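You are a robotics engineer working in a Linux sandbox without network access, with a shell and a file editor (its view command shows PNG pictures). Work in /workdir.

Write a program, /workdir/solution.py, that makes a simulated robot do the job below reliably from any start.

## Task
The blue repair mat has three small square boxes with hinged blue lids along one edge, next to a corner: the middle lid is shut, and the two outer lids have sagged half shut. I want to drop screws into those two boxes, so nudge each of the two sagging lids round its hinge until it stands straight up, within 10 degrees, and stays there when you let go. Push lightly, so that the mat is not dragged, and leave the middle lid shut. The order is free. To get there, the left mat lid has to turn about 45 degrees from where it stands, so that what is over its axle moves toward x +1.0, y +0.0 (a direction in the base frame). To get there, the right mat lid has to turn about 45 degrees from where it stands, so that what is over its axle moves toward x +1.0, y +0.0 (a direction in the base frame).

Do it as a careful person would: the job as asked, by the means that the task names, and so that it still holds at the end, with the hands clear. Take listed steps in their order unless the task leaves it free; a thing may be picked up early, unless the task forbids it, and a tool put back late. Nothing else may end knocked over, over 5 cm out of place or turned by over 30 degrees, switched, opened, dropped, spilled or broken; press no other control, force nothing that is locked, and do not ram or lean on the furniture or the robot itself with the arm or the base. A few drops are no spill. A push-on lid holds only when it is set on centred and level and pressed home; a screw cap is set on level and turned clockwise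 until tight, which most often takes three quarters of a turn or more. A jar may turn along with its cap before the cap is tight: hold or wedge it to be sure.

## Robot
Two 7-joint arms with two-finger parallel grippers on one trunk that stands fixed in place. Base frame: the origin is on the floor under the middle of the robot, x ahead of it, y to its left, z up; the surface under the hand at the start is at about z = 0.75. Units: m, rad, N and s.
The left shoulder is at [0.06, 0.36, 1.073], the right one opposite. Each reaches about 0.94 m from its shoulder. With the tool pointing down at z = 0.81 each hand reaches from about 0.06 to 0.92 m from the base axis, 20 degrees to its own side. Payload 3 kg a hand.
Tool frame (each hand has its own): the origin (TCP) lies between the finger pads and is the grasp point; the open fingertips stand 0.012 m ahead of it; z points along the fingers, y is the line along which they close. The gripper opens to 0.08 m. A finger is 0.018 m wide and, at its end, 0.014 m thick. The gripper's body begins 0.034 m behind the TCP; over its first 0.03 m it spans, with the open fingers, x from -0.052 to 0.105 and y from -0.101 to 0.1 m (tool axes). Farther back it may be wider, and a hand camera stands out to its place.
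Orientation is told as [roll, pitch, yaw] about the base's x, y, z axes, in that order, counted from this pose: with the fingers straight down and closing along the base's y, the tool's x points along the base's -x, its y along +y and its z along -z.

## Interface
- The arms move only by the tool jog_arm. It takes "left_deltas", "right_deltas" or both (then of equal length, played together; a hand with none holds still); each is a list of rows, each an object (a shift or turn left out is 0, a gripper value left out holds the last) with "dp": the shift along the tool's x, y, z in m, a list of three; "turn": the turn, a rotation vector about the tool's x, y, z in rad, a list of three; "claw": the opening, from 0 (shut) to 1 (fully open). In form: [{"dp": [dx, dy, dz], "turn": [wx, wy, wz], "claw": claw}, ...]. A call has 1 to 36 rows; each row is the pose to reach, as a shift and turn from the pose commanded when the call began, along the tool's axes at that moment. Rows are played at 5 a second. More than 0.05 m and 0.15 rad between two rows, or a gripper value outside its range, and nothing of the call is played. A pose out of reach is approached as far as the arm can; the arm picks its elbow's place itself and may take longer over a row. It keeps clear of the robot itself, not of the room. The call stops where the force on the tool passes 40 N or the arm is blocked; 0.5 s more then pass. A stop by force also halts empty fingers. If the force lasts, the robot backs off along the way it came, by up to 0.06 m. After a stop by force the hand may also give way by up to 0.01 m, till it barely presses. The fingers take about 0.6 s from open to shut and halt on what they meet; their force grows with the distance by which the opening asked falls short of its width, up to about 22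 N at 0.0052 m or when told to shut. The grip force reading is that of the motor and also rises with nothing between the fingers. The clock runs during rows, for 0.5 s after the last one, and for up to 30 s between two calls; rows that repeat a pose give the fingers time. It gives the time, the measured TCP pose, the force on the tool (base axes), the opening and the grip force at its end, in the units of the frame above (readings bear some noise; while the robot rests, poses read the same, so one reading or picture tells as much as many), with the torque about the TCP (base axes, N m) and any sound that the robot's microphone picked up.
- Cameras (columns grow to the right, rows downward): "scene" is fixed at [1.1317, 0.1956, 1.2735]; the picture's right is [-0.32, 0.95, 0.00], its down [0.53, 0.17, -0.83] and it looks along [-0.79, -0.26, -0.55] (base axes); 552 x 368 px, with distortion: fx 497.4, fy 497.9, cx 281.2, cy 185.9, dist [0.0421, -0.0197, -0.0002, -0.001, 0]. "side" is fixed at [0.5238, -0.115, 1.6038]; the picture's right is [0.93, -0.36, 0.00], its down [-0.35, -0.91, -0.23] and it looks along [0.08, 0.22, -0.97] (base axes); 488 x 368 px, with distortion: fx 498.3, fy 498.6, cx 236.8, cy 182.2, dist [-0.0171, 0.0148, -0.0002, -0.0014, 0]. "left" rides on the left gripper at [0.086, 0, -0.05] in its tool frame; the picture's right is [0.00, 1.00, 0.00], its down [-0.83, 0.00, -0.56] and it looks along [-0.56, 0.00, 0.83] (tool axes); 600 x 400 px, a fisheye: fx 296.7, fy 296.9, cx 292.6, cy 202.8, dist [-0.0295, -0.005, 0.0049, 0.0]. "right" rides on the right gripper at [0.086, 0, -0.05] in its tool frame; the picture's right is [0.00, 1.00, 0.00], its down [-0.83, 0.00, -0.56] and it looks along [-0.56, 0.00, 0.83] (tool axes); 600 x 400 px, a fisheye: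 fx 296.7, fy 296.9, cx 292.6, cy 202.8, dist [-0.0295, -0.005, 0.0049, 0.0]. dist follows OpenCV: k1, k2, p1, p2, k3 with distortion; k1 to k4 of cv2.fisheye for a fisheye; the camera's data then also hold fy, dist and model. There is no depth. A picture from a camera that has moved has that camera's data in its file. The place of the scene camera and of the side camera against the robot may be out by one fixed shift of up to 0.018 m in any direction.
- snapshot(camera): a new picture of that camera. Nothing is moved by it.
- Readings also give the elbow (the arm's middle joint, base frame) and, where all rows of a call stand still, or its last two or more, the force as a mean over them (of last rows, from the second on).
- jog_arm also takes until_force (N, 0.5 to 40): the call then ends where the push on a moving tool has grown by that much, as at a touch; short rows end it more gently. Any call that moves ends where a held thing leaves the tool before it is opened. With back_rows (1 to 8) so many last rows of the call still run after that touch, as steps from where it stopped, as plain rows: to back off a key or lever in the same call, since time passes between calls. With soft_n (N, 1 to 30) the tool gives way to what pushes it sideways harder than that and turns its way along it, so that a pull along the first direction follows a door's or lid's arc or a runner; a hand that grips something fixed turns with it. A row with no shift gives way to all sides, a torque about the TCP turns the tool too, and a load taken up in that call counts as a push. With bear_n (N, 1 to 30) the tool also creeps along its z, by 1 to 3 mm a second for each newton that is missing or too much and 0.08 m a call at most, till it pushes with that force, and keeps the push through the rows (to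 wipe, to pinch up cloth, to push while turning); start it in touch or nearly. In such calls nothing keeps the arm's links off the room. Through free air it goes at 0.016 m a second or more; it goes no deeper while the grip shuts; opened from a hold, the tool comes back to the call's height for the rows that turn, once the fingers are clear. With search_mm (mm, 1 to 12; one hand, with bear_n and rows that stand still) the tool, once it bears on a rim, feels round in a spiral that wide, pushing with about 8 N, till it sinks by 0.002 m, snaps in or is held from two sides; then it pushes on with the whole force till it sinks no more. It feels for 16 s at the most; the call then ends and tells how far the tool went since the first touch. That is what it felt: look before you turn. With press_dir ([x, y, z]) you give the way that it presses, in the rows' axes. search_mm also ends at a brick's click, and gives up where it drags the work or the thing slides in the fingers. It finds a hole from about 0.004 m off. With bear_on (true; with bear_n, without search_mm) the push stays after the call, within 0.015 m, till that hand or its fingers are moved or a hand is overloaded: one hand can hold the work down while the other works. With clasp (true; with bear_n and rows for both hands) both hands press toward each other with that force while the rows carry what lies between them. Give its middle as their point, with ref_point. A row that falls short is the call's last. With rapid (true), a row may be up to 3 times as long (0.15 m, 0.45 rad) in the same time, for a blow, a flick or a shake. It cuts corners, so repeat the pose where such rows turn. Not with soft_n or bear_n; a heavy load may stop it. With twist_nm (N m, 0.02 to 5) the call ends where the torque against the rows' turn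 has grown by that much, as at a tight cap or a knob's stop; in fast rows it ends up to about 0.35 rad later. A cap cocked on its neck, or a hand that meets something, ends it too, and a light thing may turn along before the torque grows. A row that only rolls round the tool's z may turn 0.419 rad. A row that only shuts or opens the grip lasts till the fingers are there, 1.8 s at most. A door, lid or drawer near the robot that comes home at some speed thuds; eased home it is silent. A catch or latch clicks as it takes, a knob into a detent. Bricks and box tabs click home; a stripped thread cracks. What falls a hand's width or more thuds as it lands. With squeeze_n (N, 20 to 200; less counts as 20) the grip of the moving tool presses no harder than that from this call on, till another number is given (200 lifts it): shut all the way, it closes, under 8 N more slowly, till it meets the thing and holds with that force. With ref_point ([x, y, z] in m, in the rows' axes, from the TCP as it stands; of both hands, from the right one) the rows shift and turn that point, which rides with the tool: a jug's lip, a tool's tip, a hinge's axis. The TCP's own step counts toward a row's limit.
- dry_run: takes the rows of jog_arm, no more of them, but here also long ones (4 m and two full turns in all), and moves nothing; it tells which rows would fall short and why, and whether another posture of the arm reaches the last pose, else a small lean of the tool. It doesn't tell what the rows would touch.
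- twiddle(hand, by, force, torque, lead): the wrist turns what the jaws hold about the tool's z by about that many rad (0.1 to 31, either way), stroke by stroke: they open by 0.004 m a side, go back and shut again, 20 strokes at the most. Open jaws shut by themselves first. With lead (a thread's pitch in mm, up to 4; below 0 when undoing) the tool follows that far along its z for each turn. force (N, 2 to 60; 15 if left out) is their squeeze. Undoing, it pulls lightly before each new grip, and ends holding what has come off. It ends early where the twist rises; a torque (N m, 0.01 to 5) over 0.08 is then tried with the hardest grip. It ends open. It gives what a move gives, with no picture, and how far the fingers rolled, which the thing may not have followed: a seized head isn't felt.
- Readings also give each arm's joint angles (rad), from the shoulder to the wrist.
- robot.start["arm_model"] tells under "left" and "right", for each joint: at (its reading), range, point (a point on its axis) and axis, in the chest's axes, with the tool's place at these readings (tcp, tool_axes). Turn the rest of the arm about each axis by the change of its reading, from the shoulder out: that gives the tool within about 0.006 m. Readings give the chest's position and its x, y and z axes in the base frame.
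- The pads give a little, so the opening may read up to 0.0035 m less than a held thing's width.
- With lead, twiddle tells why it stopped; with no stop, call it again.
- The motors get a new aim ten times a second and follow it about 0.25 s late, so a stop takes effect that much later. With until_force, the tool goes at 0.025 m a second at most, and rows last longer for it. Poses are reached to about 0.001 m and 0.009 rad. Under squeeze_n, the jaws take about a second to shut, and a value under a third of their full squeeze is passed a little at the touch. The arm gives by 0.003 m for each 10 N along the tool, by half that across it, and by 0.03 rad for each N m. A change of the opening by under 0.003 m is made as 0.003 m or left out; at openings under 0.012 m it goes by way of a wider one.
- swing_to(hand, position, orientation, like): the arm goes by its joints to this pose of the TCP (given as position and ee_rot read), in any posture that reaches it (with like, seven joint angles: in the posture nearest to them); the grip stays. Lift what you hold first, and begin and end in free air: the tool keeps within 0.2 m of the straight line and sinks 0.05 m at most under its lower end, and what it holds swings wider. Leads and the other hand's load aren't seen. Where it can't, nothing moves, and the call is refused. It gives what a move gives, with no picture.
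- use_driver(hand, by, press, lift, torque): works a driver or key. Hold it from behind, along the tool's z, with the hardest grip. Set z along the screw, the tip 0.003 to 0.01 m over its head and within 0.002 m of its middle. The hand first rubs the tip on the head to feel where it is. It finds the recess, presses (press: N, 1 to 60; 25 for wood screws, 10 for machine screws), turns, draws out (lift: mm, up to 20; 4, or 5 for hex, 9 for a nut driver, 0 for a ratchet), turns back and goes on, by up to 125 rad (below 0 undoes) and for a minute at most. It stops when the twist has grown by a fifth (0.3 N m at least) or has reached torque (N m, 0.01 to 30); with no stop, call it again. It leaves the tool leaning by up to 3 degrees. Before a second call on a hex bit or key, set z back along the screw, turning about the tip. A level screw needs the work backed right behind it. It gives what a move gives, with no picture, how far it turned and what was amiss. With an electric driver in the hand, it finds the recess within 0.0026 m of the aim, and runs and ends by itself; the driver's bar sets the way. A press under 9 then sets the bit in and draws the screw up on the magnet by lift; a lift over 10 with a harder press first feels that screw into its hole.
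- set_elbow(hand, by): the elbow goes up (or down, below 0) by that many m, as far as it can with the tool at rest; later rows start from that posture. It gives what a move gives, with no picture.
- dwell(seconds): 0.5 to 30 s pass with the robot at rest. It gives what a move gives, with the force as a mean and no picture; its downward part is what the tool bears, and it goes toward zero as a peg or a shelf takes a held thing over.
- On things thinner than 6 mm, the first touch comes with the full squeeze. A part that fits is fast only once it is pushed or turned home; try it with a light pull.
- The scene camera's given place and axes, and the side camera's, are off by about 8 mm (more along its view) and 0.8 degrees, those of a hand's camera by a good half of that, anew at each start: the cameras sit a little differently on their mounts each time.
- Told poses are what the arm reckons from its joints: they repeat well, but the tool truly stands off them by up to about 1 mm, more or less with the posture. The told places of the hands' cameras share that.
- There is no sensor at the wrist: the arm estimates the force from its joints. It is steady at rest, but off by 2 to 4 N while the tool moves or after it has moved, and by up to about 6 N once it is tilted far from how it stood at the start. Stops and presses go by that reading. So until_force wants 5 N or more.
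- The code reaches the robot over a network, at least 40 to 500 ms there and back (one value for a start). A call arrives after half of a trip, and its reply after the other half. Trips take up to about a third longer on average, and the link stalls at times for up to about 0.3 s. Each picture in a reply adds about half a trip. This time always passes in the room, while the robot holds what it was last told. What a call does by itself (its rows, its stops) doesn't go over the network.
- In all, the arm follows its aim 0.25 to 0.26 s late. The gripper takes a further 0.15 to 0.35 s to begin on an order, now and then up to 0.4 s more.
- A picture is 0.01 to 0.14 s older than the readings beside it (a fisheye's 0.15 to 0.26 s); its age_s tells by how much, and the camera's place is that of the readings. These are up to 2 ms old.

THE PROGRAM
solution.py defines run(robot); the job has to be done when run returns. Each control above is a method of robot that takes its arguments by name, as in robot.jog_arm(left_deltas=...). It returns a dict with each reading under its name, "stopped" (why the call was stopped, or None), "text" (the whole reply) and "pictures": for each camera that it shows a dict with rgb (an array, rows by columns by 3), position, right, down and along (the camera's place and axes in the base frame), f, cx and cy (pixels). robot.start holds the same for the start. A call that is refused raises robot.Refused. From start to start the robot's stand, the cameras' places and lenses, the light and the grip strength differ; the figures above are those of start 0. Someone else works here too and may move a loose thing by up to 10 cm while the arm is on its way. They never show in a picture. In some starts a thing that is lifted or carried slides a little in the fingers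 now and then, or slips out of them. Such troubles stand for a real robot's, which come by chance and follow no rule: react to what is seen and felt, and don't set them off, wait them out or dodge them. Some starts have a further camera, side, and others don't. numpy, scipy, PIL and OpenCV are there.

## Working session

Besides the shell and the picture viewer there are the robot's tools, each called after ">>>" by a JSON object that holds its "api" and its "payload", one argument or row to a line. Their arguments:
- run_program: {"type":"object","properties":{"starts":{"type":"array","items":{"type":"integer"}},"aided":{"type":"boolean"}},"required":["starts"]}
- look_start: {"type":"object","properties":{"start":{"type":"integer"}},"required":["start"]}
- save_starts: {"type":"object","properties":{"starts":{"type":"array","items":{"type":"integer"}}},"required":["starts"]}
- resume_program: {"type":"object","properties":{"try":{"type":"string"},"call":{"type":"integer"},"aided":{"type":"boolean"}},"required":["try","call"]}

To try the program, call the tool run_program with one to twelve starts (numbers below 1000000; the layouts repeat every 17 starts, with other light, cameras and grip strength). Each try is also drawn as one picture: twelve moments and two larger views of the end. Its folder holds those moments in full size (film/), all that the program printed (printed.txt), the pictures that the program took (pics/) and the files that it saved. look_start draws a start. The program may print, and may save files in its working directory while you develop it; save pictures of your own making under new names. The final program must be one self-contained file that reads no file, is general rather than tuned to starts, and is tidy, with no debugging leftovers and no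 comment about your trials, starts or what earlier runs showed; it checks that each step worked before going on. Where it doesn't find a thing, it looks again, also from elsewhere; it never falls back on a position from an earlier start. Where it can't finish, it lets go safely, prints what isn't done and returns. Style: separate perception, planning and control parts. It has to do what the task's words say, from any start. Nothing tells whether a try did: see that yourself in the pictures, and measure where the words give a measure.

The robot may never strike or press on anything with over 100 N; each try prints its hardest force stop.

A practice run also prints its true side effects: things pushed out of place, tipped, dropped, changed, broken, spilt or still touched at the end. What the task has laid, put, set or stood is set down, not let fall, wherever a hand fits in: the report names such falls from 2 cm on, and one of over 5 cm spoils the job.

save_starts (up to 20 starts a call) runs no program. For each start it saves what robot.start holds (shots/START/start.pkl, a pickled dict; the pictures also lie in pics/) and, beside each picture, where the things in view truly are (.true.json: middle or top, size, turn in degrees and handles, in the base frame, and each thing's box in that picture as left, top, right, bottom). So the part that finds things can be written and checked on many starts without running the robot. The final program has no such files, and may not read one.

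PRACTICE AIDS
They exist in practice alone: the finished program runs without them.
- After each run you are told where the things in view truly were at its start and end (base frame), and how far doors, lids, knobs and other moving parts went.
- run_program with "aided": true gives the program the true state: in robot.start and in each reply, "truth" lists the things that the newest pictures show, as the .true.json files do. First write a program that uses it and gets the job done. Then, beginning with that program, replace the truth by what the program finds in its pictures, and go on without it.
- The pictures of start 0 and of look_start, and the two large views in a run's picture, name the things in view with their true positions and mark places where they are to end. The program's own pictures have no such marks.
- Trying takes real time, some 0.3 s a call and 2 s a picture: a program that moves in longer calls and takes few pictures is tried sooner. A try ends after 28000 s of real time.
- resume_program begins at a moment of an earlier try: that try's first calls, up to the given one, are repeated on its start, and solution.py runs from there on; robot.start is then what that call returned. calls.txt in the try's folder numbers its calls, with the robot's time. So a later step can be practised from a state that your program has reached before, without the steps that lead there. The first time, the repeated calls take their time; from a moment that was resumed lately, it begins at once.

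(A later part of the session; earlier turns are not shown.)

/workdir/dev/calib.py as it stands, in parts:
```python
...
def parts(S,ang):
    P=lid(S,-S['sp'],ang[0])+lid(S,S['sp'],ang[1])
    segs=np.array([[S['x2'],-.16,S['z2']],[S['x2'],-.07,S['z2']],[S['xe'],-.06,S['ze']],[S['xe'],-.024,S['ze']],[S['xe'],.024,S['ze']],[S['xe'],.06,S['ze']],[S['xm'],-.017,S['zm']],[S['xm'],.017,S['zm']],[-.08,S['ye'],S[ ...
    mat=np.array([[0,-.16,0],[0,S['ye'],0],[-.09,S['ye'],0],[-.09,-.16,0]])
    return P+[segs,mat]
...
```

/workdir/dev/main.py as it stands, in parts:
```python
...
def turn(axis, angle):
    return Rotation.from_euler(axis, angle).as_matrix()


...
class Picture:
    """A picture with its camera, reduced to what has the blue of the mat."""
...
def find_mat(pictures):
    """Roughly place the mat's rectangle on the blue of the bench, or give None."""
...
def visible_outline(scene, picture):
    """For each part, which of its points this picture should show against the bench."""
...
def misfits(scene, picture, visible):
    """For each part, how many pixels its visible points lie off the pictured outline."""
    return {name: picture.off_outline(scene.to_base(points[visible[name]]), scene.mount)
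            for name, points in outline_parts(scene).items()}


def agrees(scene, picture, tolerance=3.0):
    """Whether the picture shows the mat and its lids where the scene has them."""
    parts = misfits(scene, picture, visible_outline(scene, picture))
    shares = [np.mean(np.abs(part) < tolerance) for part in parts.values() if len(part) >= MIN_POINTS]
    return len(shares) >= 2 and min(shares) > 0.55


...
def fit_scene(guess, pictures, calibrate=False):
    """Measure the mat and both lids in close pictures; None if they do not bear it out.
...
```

```bash
cd /workdir && cp dev/main.py solution.py && cat > dev/robust.py <<'EOF'
import sys,pickle,glob,numpy as np
sys.path.insert(0,'/workdir')
import solution as S
np.set_printoptions(precision=1,suppress=True)
for d in sorted(glob.glob('runs/005_*')):
    log=pickle.load(open(d+'/log.pkl','rb'))
    T={t['name']:t for t in log[1]['truth']}
    m=(np.array(T['left mat lid']['pivot'])+T['right mat lid']['pivot'])/2
    for yaw,sh in ((0,(0,0,0)),(20,(0.03,0.05,0)),(-20,(-0.05,0,0)),(0,(0,0,0.012)),(0,(0,0,-0.012))):
        R=S.turn('z',np.radians(yaw))
        def P(i):
            p=dict(log[i]['pictures']['right'])
            p['position']=R@(np.array(p['position'])-m)+m+sh
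            for k in('right','down','along'):p[k]=R@np.array(p[k])
            return S.Picture(p)
        r=S.find_mat([P(0)])
        f=r and S.fit_scene(r,[P(1),P(2),P(3)],True)
        print(d,yaw,sh,None if f is None else ((f.origin-m-sh)*1000,round(np.degrees(f.yaw)-yaw,1),np.degrees(list(f.angles.values()))))
        if f and yaw==0 and sh==(0,0,0):
            o=[]
            for i in (1,2,3,4):
                pic=P(i);parts=S.misfits(f,pic,S.visible_outline(f,pic))
                o.append([round(float(np.mean(np.abs(p)<3)),2) for p in parts.values() if len(p)>=8])
            print('   shares',o)
            print('   hover detects shifts:',[(dx,dy,not S.agrees(S.replace(f,origin=f.origin+[dx/1000,dy/1000,0]),P(4))) for dx,dy in((4,0),(-4,0),(8,0),(0,4),(0,-4),(0,42))])
EOF
python3 dev/robust.py
```

```text
runs/005_start26 0 (0, 0, 0) (array([-0.6, -0.9, -0.1]), np.float64(0.0), array([45.8, 45.7]))
   shares [[1.0, 1.0, 1.0], [1.0, 1.0, 1.0], [1.0, 1.0, 1.0, 0.98, 1.0], [1.0, 1.0, 1.0, 1.0, 1.0]]
   hover detects shifts: [(4, 0, True), (-4, 0, True), (8, 0, True), (0, 4, True), (0, -4, True), (0, 42, True)]
runs/005_start26 20 (0.03, 0.05, 0) (array([-0.2, -1. , -0.1]), np.float64(0.0), array([45.8, 45.7]))
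runs/005_start26 -20 (-0.05, 0, 0) (array([-0.8, -0.7, -0.1]), np.float64(0.0), array([45.8, 45.7]))
runs/005_start26 0 (0, 0, 0.012) (array([-1.5, -0.7, -2.7]), np.float64(-0.1), array([46.1, 46.1]))
runs/005_start26 0 (0, 0, -0.012) (array([ 0.1, -1. ,  2.2]), np.float64(0.1), array([45.4, 45.2]))
runs/005_start29 0 (0, 0, 0) (array([ 1.9, -1.9,  1.2]), np.float64(-0.2), array([45.7, 45.3]))
   shares [[1.0, 1.0, 1.0], [1.0, 1.0, 1.0], [1.0, 1.0, 1.0, 0.98, 1.0], [1.0, 1.0, 1.0, 1.0, 0.98]]
   hover detects shifts: [(4, 0, True), (-4, 0, True), (8, 0, True), (0, 4, True), (0, -4, True), (0, 42, True)]
runs/005_start29 20 (0.03, 0.05, 0) (array([ 2.4, -1.1,  1.2]), np.float64(-0.2), array([45.7, 45.3]))
runs/005_start29 -20 (-0.05, 0, 0) (array([ 1.1, -2.4,  1.2]), np.float64(-0.2), array([45.7, 45.3]))
runs/005_start29 0 (0, 0, 0.012) (array([ 1.4, -2.1, -1.3]), np.float64(-0.3), array([46. , 45.7]))
runs/005_start29 0 (0, 0, -0.012) (array([ 2.4, -1.8,  3.4]), np.float64(-0.1), array([45.4, 44.8]))
runs/005_start3 0 (0, 0, 0) (array([ 0.6, -1.5, -0.8]), np.float64(0.3), array([45.6, 45.5]))
   shares [[1.0, 1.0, 1.0], [1.0, 1.0, 1.0], [1.0, 1.0, 1.0, 1.0, 1.0], [1.0, 1.0, 1.0, 1.0, 1.0]]
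   hover detects shifts: [(4, 0, True), (-4, 0, True), (8, 0, True), (0, 4, True), (0, -4, True), (0, 42, True)]
runs/005_start3 20 (0.03, 0.05, 0) (array([ 1.1, -1.3, -0.8]), np.float64(0.3), array([45.6, 45.5]))
runs/005_start3 -20 (-0.05, 0, 0) (array([-0. , -1.6, -0.8]), np.float64(0.3), array([45.6, 45.5]))
runs/005_start3 0 (0, 0, 0.012) (array([-0.1, -1.3, -3.2]), np.float64(0.2), array([45.9, 45.9]))
runs/005_start3 0 (0, 0, -0.012) (array([ 1.2, -1.7,  1.4]), np.float64(0.5), array([45.3, 45.2]))
runs/005_start33 0 (0, 0, 0) (array([ 0.4, -0.2, -0.2]), np.float64(-0.3), array([45.3, 45.4]))
   shares [[1.0, 1.0, 1.0], [1.0, 1.0, 1.0], [1.0, 1.0, 1.0, 0.98, 1.0], [1.0, 1.0, 1.0, 1.0, 1.0]]
   hover detects shifts: [(4, 0, True), (-4, 0, True), (8, 0, True), (0, 4, True), (0, -4, True), (0, 42, True)]
runs/005_start33 20 (0.03, 0.05, 0) (array([ 0.4, -0.1, -0.2]), np.float64(-0.3), array([45.3, 45.4]))
runs/005_start33 -20 (-0.05, 0, 0) (array([ 0.3, -0.4, -0.2]), np.float64(-0.3), array([45.3, 45.4]))
runs/005_start33 0 (0, 0, 0.012) (array([-0.4, -0. , -2.4]), np.float64(-0.4), array([45.6, 45.8]))
runs/005_start33 0 (0, 0, -0.012) (array([ 0.8, -0.2,  1.7]), np.float64(-0.2), array([45., 45.]))
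```

>>> {"api": "run_program", "payload": {
  "starts": [101,202,303,404,505,606,707,808,909,1010,1111,1212],
  "aided": false
}}

```text
start 101: the program ran to its end; ended at 50 s after 31 calls; force stops 0; side effects: none; picture: runs/007_start101/film.png
truly, at the start (base frame, m): left mat lid middle [0.642, 0.009, 0.776], turned to 45.0 degrees (shut 0.0, open 150.0); right mat lid middle [0.642, -0.076, 0.776], turned to 45.0 degrees (shut 0.0, open 150.0); spray button middle [0.412, 0.25, 0.992], slid to -0.0 (shut 0.0, open 0.003); spout cap middle [0.498, 0.264, 0.875], turned -90.0 degrees; contact cleaner can middle [0.412, 0.25, 0.865], turned -90.0 degrees; alcohol bottle middle [0.498, 0.264, 0.806], turned -90.0 degrees; glue tube middle [0.501, -0.262, 0.766], turned 171.0 degrees; stripper switch middle [0.638, 0.249, 0.801], slid to 0.0 (shut 0.0, open 0.008); paste jar lid middle [0.423, 0.15, 0.769], turned -90.0 degrees; holder thumb screw middle [0.546, 0.132, 0.772], turned to 0.0 degrees (shut 0.0, open 360.0); sensor ribbon middle [0.444, -0.177, 0.758]; solder paste jar middle [0.423, 0.15, 0.76], turned -90.0 degrees; holder backstop middle [0.546, 0.132, 0.76], slid to 0.0 (shut 0.0, open 0.02); silicone repair mat middle [0.51, -0.18, 0.754], turned -90.0 degrees; stained wipe middle [0.458, 0.121, 0.754], its own corners [[0.463, 0.089, 0.75], [0.457, 0.082, 0.751], [0.45, 0.09, 0.752], [0.45, 0.099, 0.753]], 31% lying open; glue stripper motor middle [0.651, 0.216, 0.774], turned 22.0 degrees
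truly, at the end (base frame, m): left mat lid middle [0.659, 0.008, 0.783], turned to 91.1 degrees (shut 0.0, open 150.0); right mat lid middle [0.659, -0.076, 0.783], turned to 89.2 degrees (shut 0.0, open 150.0); metal opening pick middle [0.585, -0.045, 0.755], turned -90.0 degrees; middle mat lid middle [0.635, -0.034, 0.759], turned to -0.0 degrees (shut 0.0, open 150.0); dispensing tip middle [0.593, 0.001, 0.756], turned -144.0 degrees; tweezers arm middle [0.527, -0.002, 0.759], turned to -0.0 degrees (shut 0.0, open 3.0); spray button middle [0.412, 0.25, 0.992], slid to -0.0 (shut 0.0, open 0.003); steel tweezers middle [0.519, 0.002, 0.756], turned -25.0 degrees; glue cap middle [0.482, -0.011, 0.757], turned -175.0 degrees; yellow spudger middle [0.64, -0.147, 0.757], turned -90.0 degrees; plastic pry card middle [0.634, -0.147, 0.753], turned -90.0 degrees; rubber band middle [0.476, 0.026, 0.755]; opened phone middle [0.484, -0.125, 0.757], turned -83.0 degrees; sprung holder jaw middle [0.592, 0.122, 0.762], slid to -0.0 (shut 0.0, open 0.024); holder thumb screw middle [0.546, 0.132, 0.772], turned to 0.0 degrees (shut 0.0, open 360.0); circuit board holder middle [0.589, 0.125, 0.76], turned -102.0 degrees
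truly, parts that move: left mat lid turns from 0 (shut) to 150 (open) degrees: 45 at the start, 44.8 to 91.1 on the way, 91.1 at the end; right mat lid turns from 0 (shut) to 150 (open) degrees: 45 at the start, 45 to 89.2 on the way, 89.2 at the end; spray button slides from 0 (shut) to 3 (open) mm: -0 at the start, -0 to -0 on the way, -0 at the end; stripper switch slides from 0 (shut) to 8 (open) mm: 0 at the start, 0 to 0 on the way, 0 at the end; holder thumb screw turns from 0 (shut) to 360 (open) degrees: 0 at the start, 0 to 0 on the way, 0 at the end; holder backstop slides from 0 (shut) to 20 (open) mm: 0 at the start, 0 to 0 on the way, 0 at the end; screwdriver swivel cap turns from 0 (shut) to 360 (open) degrees: 0 at the start, 0 to 0 on the way, 0 at the end; tweezers arm turns from 0 (shut) to 3 (open) degrees: -0 at the start, -0 to -0 on the way, -0 at the end
Done: the right lid stands at 89.5 degrees.
Done: the left lid stands at 91.4 degrees.

start 202: the program ran to its end; ended at 54 s after 31 calls; force stops 0; side effects: none; picture: runs/007_start202/film.png
truly, at the start (base frame, m): left mat lid middle [0.642, 0.008, 0.776], turned to 45.0 degrees (shut 0.0, open 150.0); right mat lid middle [0.642, -0.076, 0.776], turned to 45.0 degrees (shut 0.0, open 150.0); spray button middle [0.412, 0.25, 0.992], slid to -0.0 (shut 0.0, open 0.003); spout cap middle [0.498, 0.264, 0.875], turned -90.0 degrees; contact cleaner can middle [0.412, 0.25, 0.865], turned -90.0 degrees; holder thumb screw middle [0.546, 0.132, 0.772], turned to 0.0 degrees (shut 0.0, open 360.0); alcohol bottle middle [0.498, 0.264, 0.806], turned -90.0 degrees; blunt opening shim middle [0.613, -0.27, 0.754], turned -90.0 degrees; holder backstop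 middle [0.546, 0.132, 0.76], slid to 0.0 (shut 0.0, open 0.02); stripper switch middle [0.638, 0.249, 0.801], slid to 0.0 (shut 0.0, open 0.008); glue tube middle [0.501, -0.262, 0.766], turned 171.0 degrees; sprung holder jaw middle [0.592, 0.122, 0.762], slid to -0.0 (shut 0.0, open 0.024); paste jar lid middle [0.423, 0.15, 0.769], turned -90.0 degrees; circuit board holder middle [0.589, 0.125, 0.76], turned -102.0 degrees; stained wipe middle [0.458, 0.121, 0.754], its own corners [[0.463, 0.089, 0.75], [0.457, 0.082, 0.751], [0.45, 0.089, 0.752], [0.45, 0.098, 0.753]], 31% lying open; press weight middle [0.735, -0.26, 0.776], turned -114.0 degrees
truly, at the end (base frame, m): left mat lid middle [0.659, 0.008, 0.783], turned to 89.5 degrees (shut 0.0, open 150.0); right mat lid middle [0.658, -0.076, 0.783], turned to 87.8 degrees (shut 0.0, open 150.0); metal opening pick middle [0.585, -0.045, 0.755], turned -90.0 degrees; middle mat lid middle [0.635, -0.034, 0.759], turned to -0.0 degrees (shut 0.0, open 150.0); dispensing tip middle [0.593, 0.001, 0.756], turned -144.0 degrees; tweezers arm middle [0.527, -0.002, 0.759], turned to -0.0 degrees (shut 0.0, open 3.0); steel tweezers middle [0.519, 0.001, 0.756], turned -25.0 degrees; glue cap middle [0.482, -0.011, 0.757], turned -175.0 degrees; yellow spudger middle [0.64, -0.147, 0.757], turned -90.0 degrees; spray button middle [0.412, 0.25, 0.992], slid to -0.0 (shut 0.0, open 0.003); rubber band middle [0.476, 0.026, 0.755]; plastic pry card middle [0.634, -0.147, 0.753], turned -90.0 degrees; opened phone middle [0.484, -0.125, 0.757], turned -83.0 degrees; sprung holder jaw middle [0.592, 0.122, 0.762], slid to -0.0 (shut 0.0, open 0.024); holder thumb screw middle [0.546, 0.132, 0.772], turned to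 0.0 degrees (shut 0.0, open 360.0); circuit board holder middle [0.589, 0.125, 0.76], turned -102.0 degrees
truly, parts that move: left mat lid turns from 0 (shut) to 150 (open) degrees: 45 at the start, 44.9 to 89.5 on the way, 89.5 at the end; right mat lid turns from 0 (shut) to 150 (open) degrees: 45 at the start, 45 to 87.8 on the way, 87.8 at the end; spray button slides from 0 (shut) to 3 (open) mm: -0 at the start, -0 to -0 on the way, -0 at the end; holder thumb screw turns from 0 (shut) to 360 (open) degrees: 0 at the start, 0 to 0 on the way, 0 at the end; holder backstop slides from 0 (shut) to 20 (open) mm: 0 at the start, 0 to 0 on the way, 0 at the end; stripper switch slides from 0 (shut) to 8 (open) mm: 0 at the start, 0 to 0 on the way, 0 at the end; sprung holder jaw slides from 0 (shut) to 24 (open) mm: -0 at the start, -0 to -0 on the way, -0 at the end; screwdriver swivel cap turns from 0 (shut) to 360 (open) degrees: 0 at the start, 0 to 0 on the way, 0 at the end
Done: the right lid stands at 88.2 degrees.
Done: the left lid stands at 90.2 degrees.

start 303: the program ran to its end; ended at 56 s after 31 calls; force stops 0; side effects: none; picture: runs/007_start303/film.png
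truly, at the start (base frame, m): left mat lid middle [0.642, 0.008, 0.776], turned to 45.0 degrees (shut 0.0, open 150.0); right mat lid middle [0.642, -0.076, 0.776], turned to 45.0 degrees (shut 0.0, open 150.0); spray button middle [0.412, 0.25, 0.992], slid to -0.0 (shut 0.0, open 0.003); spout cap middle [0.498, 0.264, 0.875], turned -90.0 degrees; glue tube middle [0.501, -0.262, 0.766], turned 171.0 degrees; blunt opening shim middle [0.613, -0.27, 0.754], turned -90.0 degrees; silicone repair mat middle [0.51, -0.181, 0.754], turned -90.0 degrees; sensor ribbon middle [0.444, -0.177, 0.758]; opened phone middle [0.484, -0.125, 0.757], turned -83.0 degrees; contact cleaner can middle [0.412, 0.25, 0.865], turned -90.0 degrees; yellow spudger middle [0.64, -0.147, 0.757], turned -90.0 degrees; plastic pry card middle [0.634, -0.147, 0.753], turned -90.0 degrees; stripper switch middle [0.638, 0.249, 0.801], slid to 0.0 (shut 0.0, open 0.008); alcohol bottle middle [0.498, 0.264, 0.806], turned -90.0 degrees; phone back cover middle [0.413, -0.142, 0.753], turned -83.0 degrees; press weight middle [0.735, -0.26, 0.776], turned -114.0 degrees
truly, at the end (base frame, m): left mat lid middle [0.658, 0.008, 0.783], turned to 88.7 degrees (shut 0.0, open 150.0); right mat lid middle [0.659, -0.076, 0.783], turned to 89.7 degrees (shut 0.0, open 150.0); metal opening pick middle [0.585, -0.045, 0.755], turned -90.0 degrees; middle mat lid middle [0.635, -0.034, 0.759], turned to -0.0 degrees (shut 0.0, open 150.0); dispensing tip middle [0.593, 0.001, 0.756], turned -144.0 degrees; tweezers arm middle [0.527, -0.002, 0.759], turned to -0.0 degrees (shut 0.0, open 3.0); steel tweezers middle [0.519, 0.001, 0.756], turned -25.0 degrees; glue cap middle [0.482, -0.011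, 0.757], turned -175.0 degrees; yellow spudger middle [0.64, -0.147, 0.757], turned -90.0 degrees; plastic pry card middle [0.634, -0.147, 0.753], turned -90.0 degrees; rubber band middle [0.476, 0.026, 0.755]; opened phone middle [0.484, -0.125, 0.757], turned -83.0 degrees; sprung holder jaw middle [0.592, 0.122, 0.762], slid to -0.0 (shut 0.0, open 0.024); holder thumb screw middle [0.546, 0.132, 0.772], turned to 0.0 degrees (shut 0.0, open 360.0); spray button middle [0.412, 0.25, 0.992], slid to -0.0 (shut 0.0, open 0.003); circuit board holder middle [0.589, 0.125, 0.76], turned -102.0 degrees
truly, parts that move: left mat lid turns from 0 (shut) to 150 (open) degrees: 45 at the start, 44.9 to 88.7 on the way, 88.7 at the end; right mat lid turns from 0 (shut) to 150 (open) degrees: 45 at the start, 45 to 89.7 on the way, 89.7 at the end; spray button slides from 0 (shut) to 3 (open) mm: -0 at the start, -0 to -0 on the way, -0 at the end; stripper switch slides from 0 (shut) to 8 (open) mm: 0 at the start, 0 to 0 on the way, 0 at the end; screwdriver swivel cap turns from 0 (shut) to 360 (open) degrees: 0 at the start, 0 to 0 on the way, 0 at the end; middle mat lid turns from 0 (shut) to 150 (open) degrees: -0 at the start, -0 to -0 on the way, -0 at the end; tweezers arm turns from 0 (shut) to 3 (open) degrees: -0 at the start, -0 to -0 on the way, -0 at the end; holder side jaw slides from 0 (shut) to 16 (open) mm: 0 at the start, 0 to 0 on the way, 0 at the end
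Done: the right lid stands at 89.9 degrees.
Done: the left lid stands at 89.0 degrees.

start 404: the program ran to its end; ended at 51 s after 31 calls; force stops 0; side effects: none; picture: runs/007_start404/film.png
truly, at the start (base frame, m): left mat lid middle [0.642, 0.008, 0.776], turned to 45.0 degrees (shut 0.0, open 150.0); right mat lid middle [0.642, -0.076, 0.776], turned to 45.0 degrees (shut 0.0, open 150.0); spout cap middle [0.498, 0.264, 0.875], turned -90.0 degrees; glue tube middle [0.501, -0.262, 0.766], turned 171.0 degrees; sensor ribbon middle [0.444, -0.177, 0.758]; silicone repair mat middle [0.51, -0.181, 0.754], turned -90.0 degrees; opened phone middle [0.484, -0.125, 0.757], turned -83.0 degrees; stripper switch middle [0.638, 0.249, 0.801], slid to 0.0 (shut 0.0, open 0.008); phone back cover middle [0.413, -0.142, 0.753], turned -83.0 degrees; holder thumb screw middle [0.546, 0.132, 0.772], turned to 0.0 degrees (shut 0.0, open 360.0); blunt opening shim middle [0.613, -0.27, 0.754], turned -90.0 degrees; glue stripper motor middle [0.651, 0.216, 0.774], turned 22.0 degrees; sprung holder jaw middle [0.592, 0.122, 0.762], slid to -0.0 (shut 0.0, open 0.024); stripper rod middle [0.678, 0.149, 0.773], turned to 0.0 degrees (shut 0.0, open 360.0); holder side jaw middle [0.643, 0.125, 0.762], slid to 0.0 (shut 0.0, open 0.016); holder backstop middle [0.546, 0.132, 0.76], slid to 0.0 (shut 0.0, open 0.02)
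truly, at the end (base frame, m): left mat lid middle [0.659, 0.008, 0.783], turned to 89.0 degrees (shut 0.0, open 150.0); right mat lid middle [0.658, -0.076, 0.783], turned to 88.9 degrees (shut 0.0, open 150.0); metal opening pick middle [0.585, -0.045, 0.755], turned -90.0 degrees; middle mat lid middle [0.635, -0.034, 0.759], turned to -0.0 degrees (shut 0.0, open 150.0); dispensing tip middle [0.593, 0.001, 0.756], turned -144.0 degrees; tweezers arm middle [0.527, -0.002, 0.759], turned to -0.0 degrees (shut 0.0, open 3.0); steel tweezers middle [0.519, 0.001, 0.756], turned -25.0 degrees; glue cap middle [0.482, -0.011, 0.757], turned -175.0 degrees; yellow spudger middle [0.64, -0.147, 0.757], turned -90.0 degrees; plastic pry card middle [0.634, -0.147, 0.753], turned -90.0 degrees; rubber band middle [0.476, 0.026, 0.755]; opened phone middle [0.484, -0.125, 0.757], turned -83.0 degrees; sprung holder jaw middle [0.592, 0.122, 0.762], slid to -0.0 (shut 0.0, open 0.024); holder thumb screw middle [0.546, 0.132, 0.772], turned to 0.0 degrees (shut 0.0, open 360.0); circuit board holder middle [0.589, 0.125, 0.76], turned -102.0 degrees; holder side jaw middle [0.643, 0.125, 0.762], slid to 0.0 (shut 0.0, open 0.016)
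truly, parts that move: left mat lid turns from 0 (shut) to 150 (open) degrees: 45 at the start, 44.9 to 89 on the way, 89 at the end; right mat lid turns from 0 (shut) to 150 (open) degrees: 45 at the start, 45 to 88.9 on the way, 88.9 at the end; stripper switch slides from 0 (shut) to 8 (open) mm: 0 at the start, 0 to 0 on the way, 0 at the end; holder thumb screw turns from 0 (shut) to 360 (open) degrees: 0 at the start, 0 to 0 on the way, 0 at the end; sprung holder jaw slides from 0 (shut) to 24 (open) mm: -0 at the start, -0 to -0 on the way, -0 at the end; stripper rod turns from 0 (shut) to 360 (open) degrees: 0 at the start, 0 to 0 on the way, 0 at the end; holder side jaw slides from 0 (shut) to 16 (open) mm: 0 at the start, 0 to 0 on the way, 0 at the end; holder backstop slides from 0 (shut) to 20 (open) mm: 0 at the start, 0 to 0 on the way, 0 at the end
Done: the right lid stands at 89.5 degrees.
Done: the left lid stands at 89.5 degrees.

start 505: the program ran to its end; ended at 56 s after 31 calls; force stops 0; side effects: none; picture: runs/007_start505/film.png
truly, at the start (base frame, m): left mat lid middle [0.642, 0.058, 0.776], turned to 45.0 degrees (shut 0.0, open 150.0); right mat lid middle [0.642, -0.026, 0.776], turned to 45.0 degrees (shut 0.0, open 150.0); spout cap middle [0.498, 0.314, 0.875], turned -90.0 degrees; stripper switch middle [0.638, 0.299, 0.801], slid to 0.0 (shut 0.0, open 0.008); spray button middle [0.412, 0.3, 0.992], slid to -0.0 (shut 0.0, open 0.003); glue stripper motor middle [0.651, 0.266, 0.774], turned 22.0 degrees; holder thumb screw middle [0.546, 0.182, 0.772], turned to 0.0 degrees (shut 0.0, open 360.0); stripper rod middle [0.678, 0.199, 0.773], turned to 0.0 degrees (shut 0.0, open 360.0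); sprung holder jaw middle [0.592, 0.172, 0.762], slid to -0.0 (shut 0.0, open 0.024); holder side jaw middle [0.643, 0.175, 0.762], slid to 0.0 (shut 0.0, open 0.016); alcohol bottle middle [0.498, 0.314, 0.806], turned -90.0 degrees; circuit board holder middle [0.589, 0.175, 0.76], turned -102.0 degrees; holder backstop middle [0.546, 0.182, 0.76], slid to 0.0 (shut 0.0, open 0.02); contact cleaner can middle [0.412, 0.3, 0.865], turned -90.0 degrees; flux bottle cap middle [0.79, 0.315, 0.815], turned -90.0 degrees; glue tube middle [0.501, -0.212, 0.766], turned 171.0 degrees
truly, at the end (base frame, m): left mat lid middle [0.66, 0.058, 0.783], turned to 91.2 degrees (shut 0.0, open 150.0); right mat lid middle [0.659, -0.026, 0.783], turned to 89.6 degrees (shut 0.0, open 150.0); metal opening pick middle [0.585, 0.005, 0.755], turned -90.0 degrees; middle mat lid middle [0.635, 0.016, 0.759], turned to -0.0 degrees (shut 0.0, open 150.0); dispensing tip middle [0.593, 0.051, 0.756], turned -144.0 degrees; tweezers arm middle [0.527, 0.048, 0.759], turned to -0.0 degrees (shut 0.0, open 3.0); steel tweezers middle [0.519, 0.051, 0.756], turned -25.0 degrees; glue cap middle [0.483, 0.039, 0.757], turned -175.0 degrees; yellow spudger middle [0.64, -0.097, 0.757], turned -90.0 degrees; plastic pry card middle [0.634, -0.097, 0.753], turned -90.0 degrees; rubber band middle [0.476, 0.076, 0.755]; opened phone middle [0.484, -0.075, 0.757], turned -83.0 degrees; sprung holder jaw middle [0.592, 0.172, 0.762], slid to -0.0 (shut 0.0, open 0.024); holder thumb screw middle [0.546, 0.182, 0.772], turned to 0.0 degrees (shut 0.0, open 360.0); spray button middle [0.412, 0.3, 0.992], slid to -0.0 (shut 0.0, open 0.003); circuit board holder middle [0.589, 0.175, 0.76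], turned -102.0 degrees
truly, parts that move: left mat lid turns from 0 (shut) to 150 (open) degrees: 45 at the start, 44.9 to 91.2 on the way, 91.2 at the end; right mat lid turns from 0 (shut) to 150 (open) degrees: 45 at the start, 45 to 89.6 on the way, 89.6 at the end; stripper switch slides from 0 (shut) to 8 (open) mm: 0 at the start, 0 to 0 on the way, 0 at the end; spray button slides from 0 (shut) to 3 (open) mm: -0 at the start, -0 to -0 on the way, -0 at the end; holder thumb screw turns from 0 (shut) to 360 (open) degrees: 0 at the start, 0 to 0 on the way, 0 at the end; stripper rod turns from 0 (shut) to 360 (open) degrees: 0 at the start, 0 to 0 on the way, 0 at the end; sprung holder jaw slides from 0 (shut) to 24 (open) mm: -0 at the start, -0 to -0 on the way, -0 at the end; holder side jaw slides from 0 (shut) to 16 (open) mm: 0 at the start, 0 to 0 on the way, 0 at the end
Done: the right lid stands at 89.3 degrees.
Done: the left lid stands at 90.9 degrees.

start 606: the program ran to its end; ended at 52 s after 31 calls; force stops 0; side effects: none; picture: runs/007_start606/film.png
truly, at the start (base frame, m): left mat lid middle [0.642, 0.008, 0.776], turned to 45.0 degrees (shut 0.0, open 150.0); right mat lid middle [0.642, -0.076, 0.776], turned to 45.0 degrees (shut 0.0, open 150.0); spray button middle [0.412, 0.25, 0.992], slid to -0.0 (shut 0.0, open 0.003); spout cap middle [0.498, 0.264, 0.875], turned -90.0 degrees; glue tube middle [0.501, -0.262, 0.766], turned 171.0 degrees; blunt opening shim middle [0.613, -0.27, 0.754], turned -90.0 degrees; contact cleaner can middle [0.412, 0.25, 0.865], turned -90.0 degrees; alcohol bottle middle [0.498, 0.264, 0.806], turned -90.0 degrees; silicone repair mat middle [0.51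, -0.181, 0.754], turned -90.0 degrees; stripper switch middle [0.638, 0.249, 0.801], slid to 0.0 (shut 0.0, open 0.008); holder thumb screw middle [0.546, 0.132, 0.772], turned to 0.0 degrees (shut 0.0, open 360.0); precision screwdriver middle [0.52, -0.447, 0.757], turned 81.0 degrees; holder backstop middle [0.546, 0.132, 0.76], slid to 0.0 (shut 0.0, open 0.02); press weight middle [0.735, -0.26, 0.776], turned -114.0 degrees; sensor ribbon middle [0.444, -0.177, 0.758]; screwdriver swivel cap middle [0.455, -0.436, 0.759], turned to 0.0 degrees (shut 0.0, open 360.0)
truly, at the end (base frame, m): left mat lid middle [0.659, 0.008, 0.783], turned to 89.1 degrees (shut 0.0, open 150.0); right mat lid middle [0.658, -0.076, 0.783], turned to 87.7 degrees (shut 0.0, open 150.0); metal opening pick middle [0.585, -0.045, 0.755], turned -90.0 degrees; middle mat lid middle [0.635, -0.034, 0.759], turned to -0.0 degrees (shut 0.0, open 150.0); dispensing tip middle [0.593, 0.001, 0.756], turned -144.0 degrees; tweezers arm middle [0.527, -0.002, 0.759], turned to -0.0 degrees (shut 0.0, open 3.0); steel tweezers middle [0.519, 0.001, 0.756], turned -25.0 degrees; glue cap middle [0.482, -0.011, 0.757], turned -175.0 degrees; yellow spudger middle [0.64, -0.147, 0.757], turned -90.0 degrees; plastic pry card middle [0.634, -0.147, 0.753], turned -90.0 degrees; rubber band middle [0.476, 0.026, 0.755]; opened phone middle [0.484, -0.125, 0.757], turned -83.0 degrees; spray button middle [0.412, 0.25, 0.992], slid to -0.0 (shut 0.0, open 0.003); sprung holder jaw middle [0.592, 0.122, 0.762], slid to -0.0 (shut 0.0, open 0.024); holder thumb screw middle [0.546, 0.132, 0.772], turned to 0.0 degrees (shut 0.0, open 360.0); circuit board holder middle [0.589, 0.125, 0.76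], turned -102.0 degrees
truly, parts that move: left mat lid turns from 0 (shut) to 150 (open) degrees: 45 at the start, 44.9 to 89.1 on the way, 89.1 at the end; right mat lid turns from 0 (shut) to 150 (open) degrees: 45 at the start, 45 to 87.7 on the way, 87.7 at the end; spray button slides from 0 (shut) to 3 (open) mm: -0 at the start, -0 to -0 on the way, -0 at the end; stripper switch slides from 0 (shut) to 8 (open) mm: 0 at the start, 0 to 0 on the way, 0 at the end; holder thumb screw turns from 0 (shut) to 360 (open) degrees: 0 at the start, 0 to 0 on the way, 0 at the end; holder backstop slides from 0 (shut) to 20 (open) mm: 0 at the start, 0 to 0 on the way, 0 at the end; screwdriver swivel cap turns from 0 (shut) to 360 (open) degrees: 0 at the start, 0 to 0 on the way, 0 at the end; tweezers arm turns from 0 (shut) to 3 (open) degrees: -0 at the start, -0 to -0 on the way, -0 at the end
Done: the right lid stands at 87.7 degrees.
Done: the left lid stands at 89.5 degrees.

start 707: the program ran to its end; ended at 50 s after 31 calls; force stops 0; side effects: none; picture: runs/007_start707/film.png
truly, at the start (base frame, m): left mat lid middle [0.642, 0.058, 0.776], turned to 45.0 degrees (shut 0.0, open 150.0); right mat lid middle [0.642, -0.026, 0.776], turned to 45.0 degrees (shut 0.0, open 150.0); spray button middle [0.412, 0.3, 0.992], slid to -0.0 (shut 0.0, open 0.003); spout cap middle [0.498, 0.314, 0.875], turned -90.0 degrees; contact cleaner can middle [0.412, 0.3, 0.865], turned -90.0 degrees; blunt opening shim middle [0.613, -0.22, 0.754], turned -90.0 degrees; glue tube middle [0.501, -0.212, 0.766], turned 171.0 degrees; yellow spudger middle [0.64, -0.097, 0.757], turned -90.0 degrees; alcohol bottle middle [0.498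, 0.314, 0.806], turned -90.0 degrees; plastic pry card middle [0.634, -0.097, 0.753], turned -90.0 degrees; silicone repair mat middle [0.51, -0.131, 0.754], turned -90.0 degrees; press weight middle [0.735, -0.21, 0.776], turned -114.0 degrees; stripper switch middle [0.638, 0.299, 0.801], slid to 0.0 (shut 0.0, open 0.008); sensor ribbon middle [0.444, -0.127, 0.758]; opened phone middle [0.484, -0.075, 0.757], turned -83.0 degrees; holder thumb screw middle [0.546, 0.182, 0.772], turned to 0.0 degrees (shut 0.0, open 360.0)
truly, at the end (base frame, m): left mat lid middle [0.659, 0.058, 0.783], turned to 89.8 degrees (shut 0.0, open 150.0); right mat lid middle [0.659, -0.026, 0.783], turned to 89.8 degrees (shut 0.0, open 150.0); spray button middle [0.412, 0.3, 0.992], slid to -0.0 (shut 0.0, open 0.003); metal opening pick middle [0.585, 0.005, 0.755], turned -90.0 degrees; middle mat lid middle [0.635, 0.016, 0.759], turned to -0.0 degrees (shut 0.0, open 150.0); dispensing tip middle [0.593, 0.051, 0.756], turned -144.0 degrees; tweezers arm middle [0.527, 0.048, 0.759], turned to -0.0 degrees (shut 0.0, open 3.0); steel tweezers middle [0.519, 0.051, 0.756], turned -25.0 degrees; glue cap middle [0.483, 0.039, 0.757], turned -175.0 degrees; yellow spudger middle [0.64, -0.097, 0.757], turned -90.0 degrees; plastic pry card middle [0.634, -0.097, 0.753], turned -90.0 degrees; rubber band middle [0.476, 0.076, 0.755]; opened phone middle [0.484, -0.075, 0.757], turned -83.0 degrees; sprung holder jaw middle [0.592, 0.172, 0.762], slid to -0.0 (shut 0.0, open 0.024); holder thumb screw middle [0.546, 0.182, 0.772], turned to 0.0 degrees (shut 0.0, open 360.0); silicone repair mat middle [0.51, -0.131, 0.754], turned -90.0 degrees
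truly, parts that move: left mat lid turns from 0 (shut) to 150 (open) degrees: 45 at the start, 44.9 to 89.8 on the way, 89.8 at the end; right mat lid turns from 0 (shut) to 150 (open) degrees: 45 at the start, 45 to 89.8 on the way, 89.8 at the end; spray button slides from 0 (shut) to 3 (open) mm: -0 at the start, -0 to -0 on the way, -0 at the end; stripper switch slides from 0 (shut) to 8 (open) mm: 0 at the start, 0 to 0 on the way, 0 at the end; holder thumb screw turns from 0 (shut) to 360 (open) degrees: 0 at the start, 0 to 0 on the way, 0 at the end; middle mat lid turns from 0 (shut) to 150 (open) degrees: -0 at the start, -0 to -0 on the way, -0 at the end; tweezers arm turns from 0 (shut) to 3 (open) degrees: -0 at the start, -0 to -0 on the way, -0 at the end; holder side jaw slides from 0 (shut) to 16 (open) mm: 0 at the start, 0 to 0 on the way, 0 at the end
Done: the right lid stands at 90.0 degrees.
Done: the left lid stands at 90.1 degrees.

start 808: the program ran to its end; ended at 50 s after 31 calls; force stops 0; side effects: none; picture: runs/007_start808/film.png
truly, at the start (base frame, m): left mat lid middle [0.692, 0.058, 0.776], turned to 45.0 degrees (shut 0.0, open 150.0); right mat lid middle [0.692, -0.026, 0.776], turned to 45.0 degrees (shut 0.0, open 150.0); spray button middle [0.462, 0.3, 0.992], slid to -0.0 (shut 0.0, open 0.003); spout cap middle [0.548, 0.314, 0.875], turned -90.0 degrees; stripper switch middle [0.688, 0.299, 0.801], slid to 0.0 (shut 0.0, open 0.008); contact cleaner can middle [0.462, 0.3, 0.865], turned -90.0 degrees; sensor ribbon middle [0.494, -0.127, 0.758]; alcohol bottle middle [0.548, 0.314, 0.806], turned -90.0 degrees; glue tube middle [0.551, -0.212, 0.766], turned 171.0 degrees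; phone back cover middle [0.463, -0.092, 0.753], turned -83.0 degrees; glue stripper motor middle [0.701, 0.266, 0.774], turned 22.0 degrees; opened phone middle [0.534, -0.075, 0.757], turned -83.0 degrees; silicone repair mat middle [0.56, -0.131, 0.754], turned -90.0 degrees; holder thumb screw middle [0.596, 0.182, 0.772], turned to 0.0 degrees (shut 0.0, open 360.0); stripper rod middle [0.728, 0.199, 0.773], turned to 0.0 degrees (shut 0.0, open 360.0); sprung holder jaw middle [0.642, 0.172, 0.762], slid to -0.0 (shut 0.0, open 0.024)
truly, at the end (base frame, m): left mat lid middle [0.709, 0.058, 0.783], turned to 89.5 degrees (shut 0.0, open 150.0); right mat lid middle [0.708, -0.026, 0.783], turned to 88.6 degrees (shut 0.0, open 150.0); metal opening pick middle [0.635, 0.005, 0.755], turned -90.0 degrees; middle mat lid middle [0.685, 0.016, 0.759], turned to -0.0 degrees (shut 0.0, open 150.0); dispensing tip middle [0.643, 0.051, 0.756], turned -144.0 degrees; tweezers arm middle [0.577, 0.048, 0.759], turned to -0.0 degrees (shut 0.0, open 3.0); steel tweezers middle [0.569, 0.051, 0.756], turned -25.0 degrees; glue cap middle [0.533, 0.039, 0.757], turned -175.0 degrees; yellow spudger middle [0.69, -0.097, 0.757], turned -90.0 degrees; plastic pry card middle [0.684, -0.097, 0.753], turned -90.0 degrees; rubber band middle [0.526, 0.076, 0.755]; spray button middle [0.462, 0.3, 0.992], slid to -0.0 (shut 0.0, open 0.003); opened phone middle [0.534, -0.075, 0.757], turned -83.0 degrees; sprung holder jaw middle [0.642, 0.172, 0.762], slid to -0.0 (shut 0.0, open 0.024); holder thumb screw middle [0.596, 0.182, 0.772], turned to 0.0 degrees (shut 0.0, open 360.0); circuit board holder middle [0.639, 0.175, 0.76], turned -102.0 degrees
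truly, parts that move: left mat lid turns from 0 (shut) to 150 (open) degrees: 45 at the start, 44.9 to 89.5 on the way, 89.5 at the end; right mat lid turns from 0 (shut) to 150 (open) degrees: 45 at the start, 45 to 88.6 on the way, 88.6 at the end; spray button slides from 0 (shut) to 3 (open) mm: -0 at the start, -0 to -0 on the way, -0 at the end; stripper switch slides from 0 (shut) to 8 (open) mm: 0 at the start, 0 to 0 on the way, 0 at the end; holder thumb screw turns from 0 (shut) to 360 (open) degrees: 0 at the start, 0 to 0 on the way, 0 at the end; stripper rod turns from 0 (shut) to 360 (open) degrees: 0 at the start, 0 to 0 on the way, 0 at the end; sprung holder jaw slides from 0 (shut) to 24 (open) mm: -0 at the start, -0 to -0 on the way, -0 at the end; tweezers arm turns from 0 (shut) to 3 (open) degrees: -0 at the start, -0 to -0 on the way, -0 at the end
Done: the right lid stands at 89.2 degrees.
Done: the left lid stands at 89.9 degrees.

start 909: the program ran to its end; ended at 55 s after 31 calls; force stops 0; side effects: none; picture: runs/007_start909/film.png
truly, at the start (base frame, m): left mat lid middle [0.642, 0.008, 0.776], turned to 45.0 degrees (shut 0.0, open 150.0); right mat lid middle [0.642, -0.076, 0.776], turned to 45.0 degrees (shut 0.0, open 150.0); spout cap middle [0.498, 0.264, 0.875], turned -90.0 degrees; stripper switch middle [0.638, 0.249, 0.801], slid to 0.0 (shut 0.0, open 0.008); alcohol bottle middle [0.498, 0.264, 0.806], turned -90.0 degrees; contact cleaner can middle [0.412, 0.25, 0.865], turned -90.0 degrees; glue stripper motor middle [0.651, 0.216, 0.774], turned 22.0 degrees; holder thumb screw middle [0.546, 0.132, 0.772], turned to 0.0 degrees (shut 0.0, open 360.0); stripper rod middle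 [0.678, 0.149, 0.773], turned to 0.0 degrees (shut 0.0, open 360.0); sprung holder jaw middle [0.592, 0.122, 0.762], slid to -0.0 (shut 0.0, open 0.024); holder side jaw middle [0.643, 0.125, 0.762], slid to 0.0 (shut 0.0, open 0.016); holder backstop middle [0.546, 0.132, 0.76], slid to 0.0 (shut 0.0, open 0.02); circuit board holder middle [0.589, 0.125, 0.76], turned -102.0 degrees; glue tube middle [0.501, -0.262, 0.766], turned 171.0 degrees; blunt opening shim middle [0.613, -0.27, 0.754], turned -90.0 degrees; flux bottle cap middle [0.79, 0.265, 0.815], turned -90.0 degrees
truly, at the end (base frame, m): left mat lid middle [0.659, 0.008, 0.783], turned to 89.2 degrees (shut 0.0, open 150.0); right mat lid middle [0.658, -0.076, 0.783], turned to 87.3 degrees (shut 0.0, open 150.0); metal opening pick middle [0.585, -0.045, 0.755], turned -90.0 degrees; middle mat lid middle [0.635, -0.034, 0.759], turned to -0.0 degrees (shut 0.0, open 150.0); dispensing tip middle [0.593, 0.001, 0.756], turned -144.0 degrees; tweezers arm middle [0.527, -0.002, 0.759], turned to -0.0 degrees (shut 0.0, open 3.0); steel tweezers middle [0.519, 0.001, 0.756], turned -25.0 degrees; glue cap middle [0.482, -0.011, 0.757], turned -175.0 degrees; yellow spudger middle [0.64, -0.147, 0.757], turned -90.0 degrees; rubber band middle [0.476, 0.026, 0.755]; plastic pry card middle [0.634, -0.147, 0.753], turned -90.0 degrees; opened phone middle [0.484, -0.125, 0.757], turned -83.0 degrees; sprung holder jaw middle [0.592, 0.122, 0.762], slid to -0.0 (shut 0.0, open 0.024); holder thumb screw middle [0.546, 0.132, 0.772], turned to 0.0 degrees (shut 0.0, open 360.0); circuit board holder middle [0.589, 0.125, 0.76], turned -102.0 degrees; holder side jaw middle [0.643, 0.125, 0.762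], slid to 0.0 (shut 0.0, open 0.016)
truly, parts that move: left mat lid turns from 0 (shut) to 150 (open) degrees: 45 at the start, 44.9 to 89.2 on the way, 89.2 at the end; right mat lid turns from 0 (shut) to 150 (open) degrees: 45 at the start, 45 to 87.3 on the way, 87.3 at the end; stripper switch slides from 0 (shut) to 8 (open) mm: 0 at the start, 0 to 0 on the way, 0 at the end; holder thumb screw turns from 0 (shut) to 360 (open) degrees: 0 at the start, 0 to 0 on the way, 0 at the end; stripper rod turns from 0 (shut) to 360 (open) degrees: 0 at the start, 0 to 0 on the way, 0 at the end; sprung holder jaw slides from 0 (shut) to 24 (open) mm: -0 at the start, -0 to -0 on the way, -0 at the end; holder side jaw slides from 0 (shut) to 16 (open) mm: 0 at the start, 0 to 0 on the way, 0 at the end; holder backstop slides from 0 (shut) to 20 (open) mm: 0 at the start, 0 to 0 on the way, 0 at the end
Done: the right lid stands at 88.1 degrees.
Done: the left lid stands at 90.1 degrees.

start 1010: the program ran to its end; ended at 52 s after 31 calls; force stops 0; side effects: none; picture: runs/007_start1010/film.png
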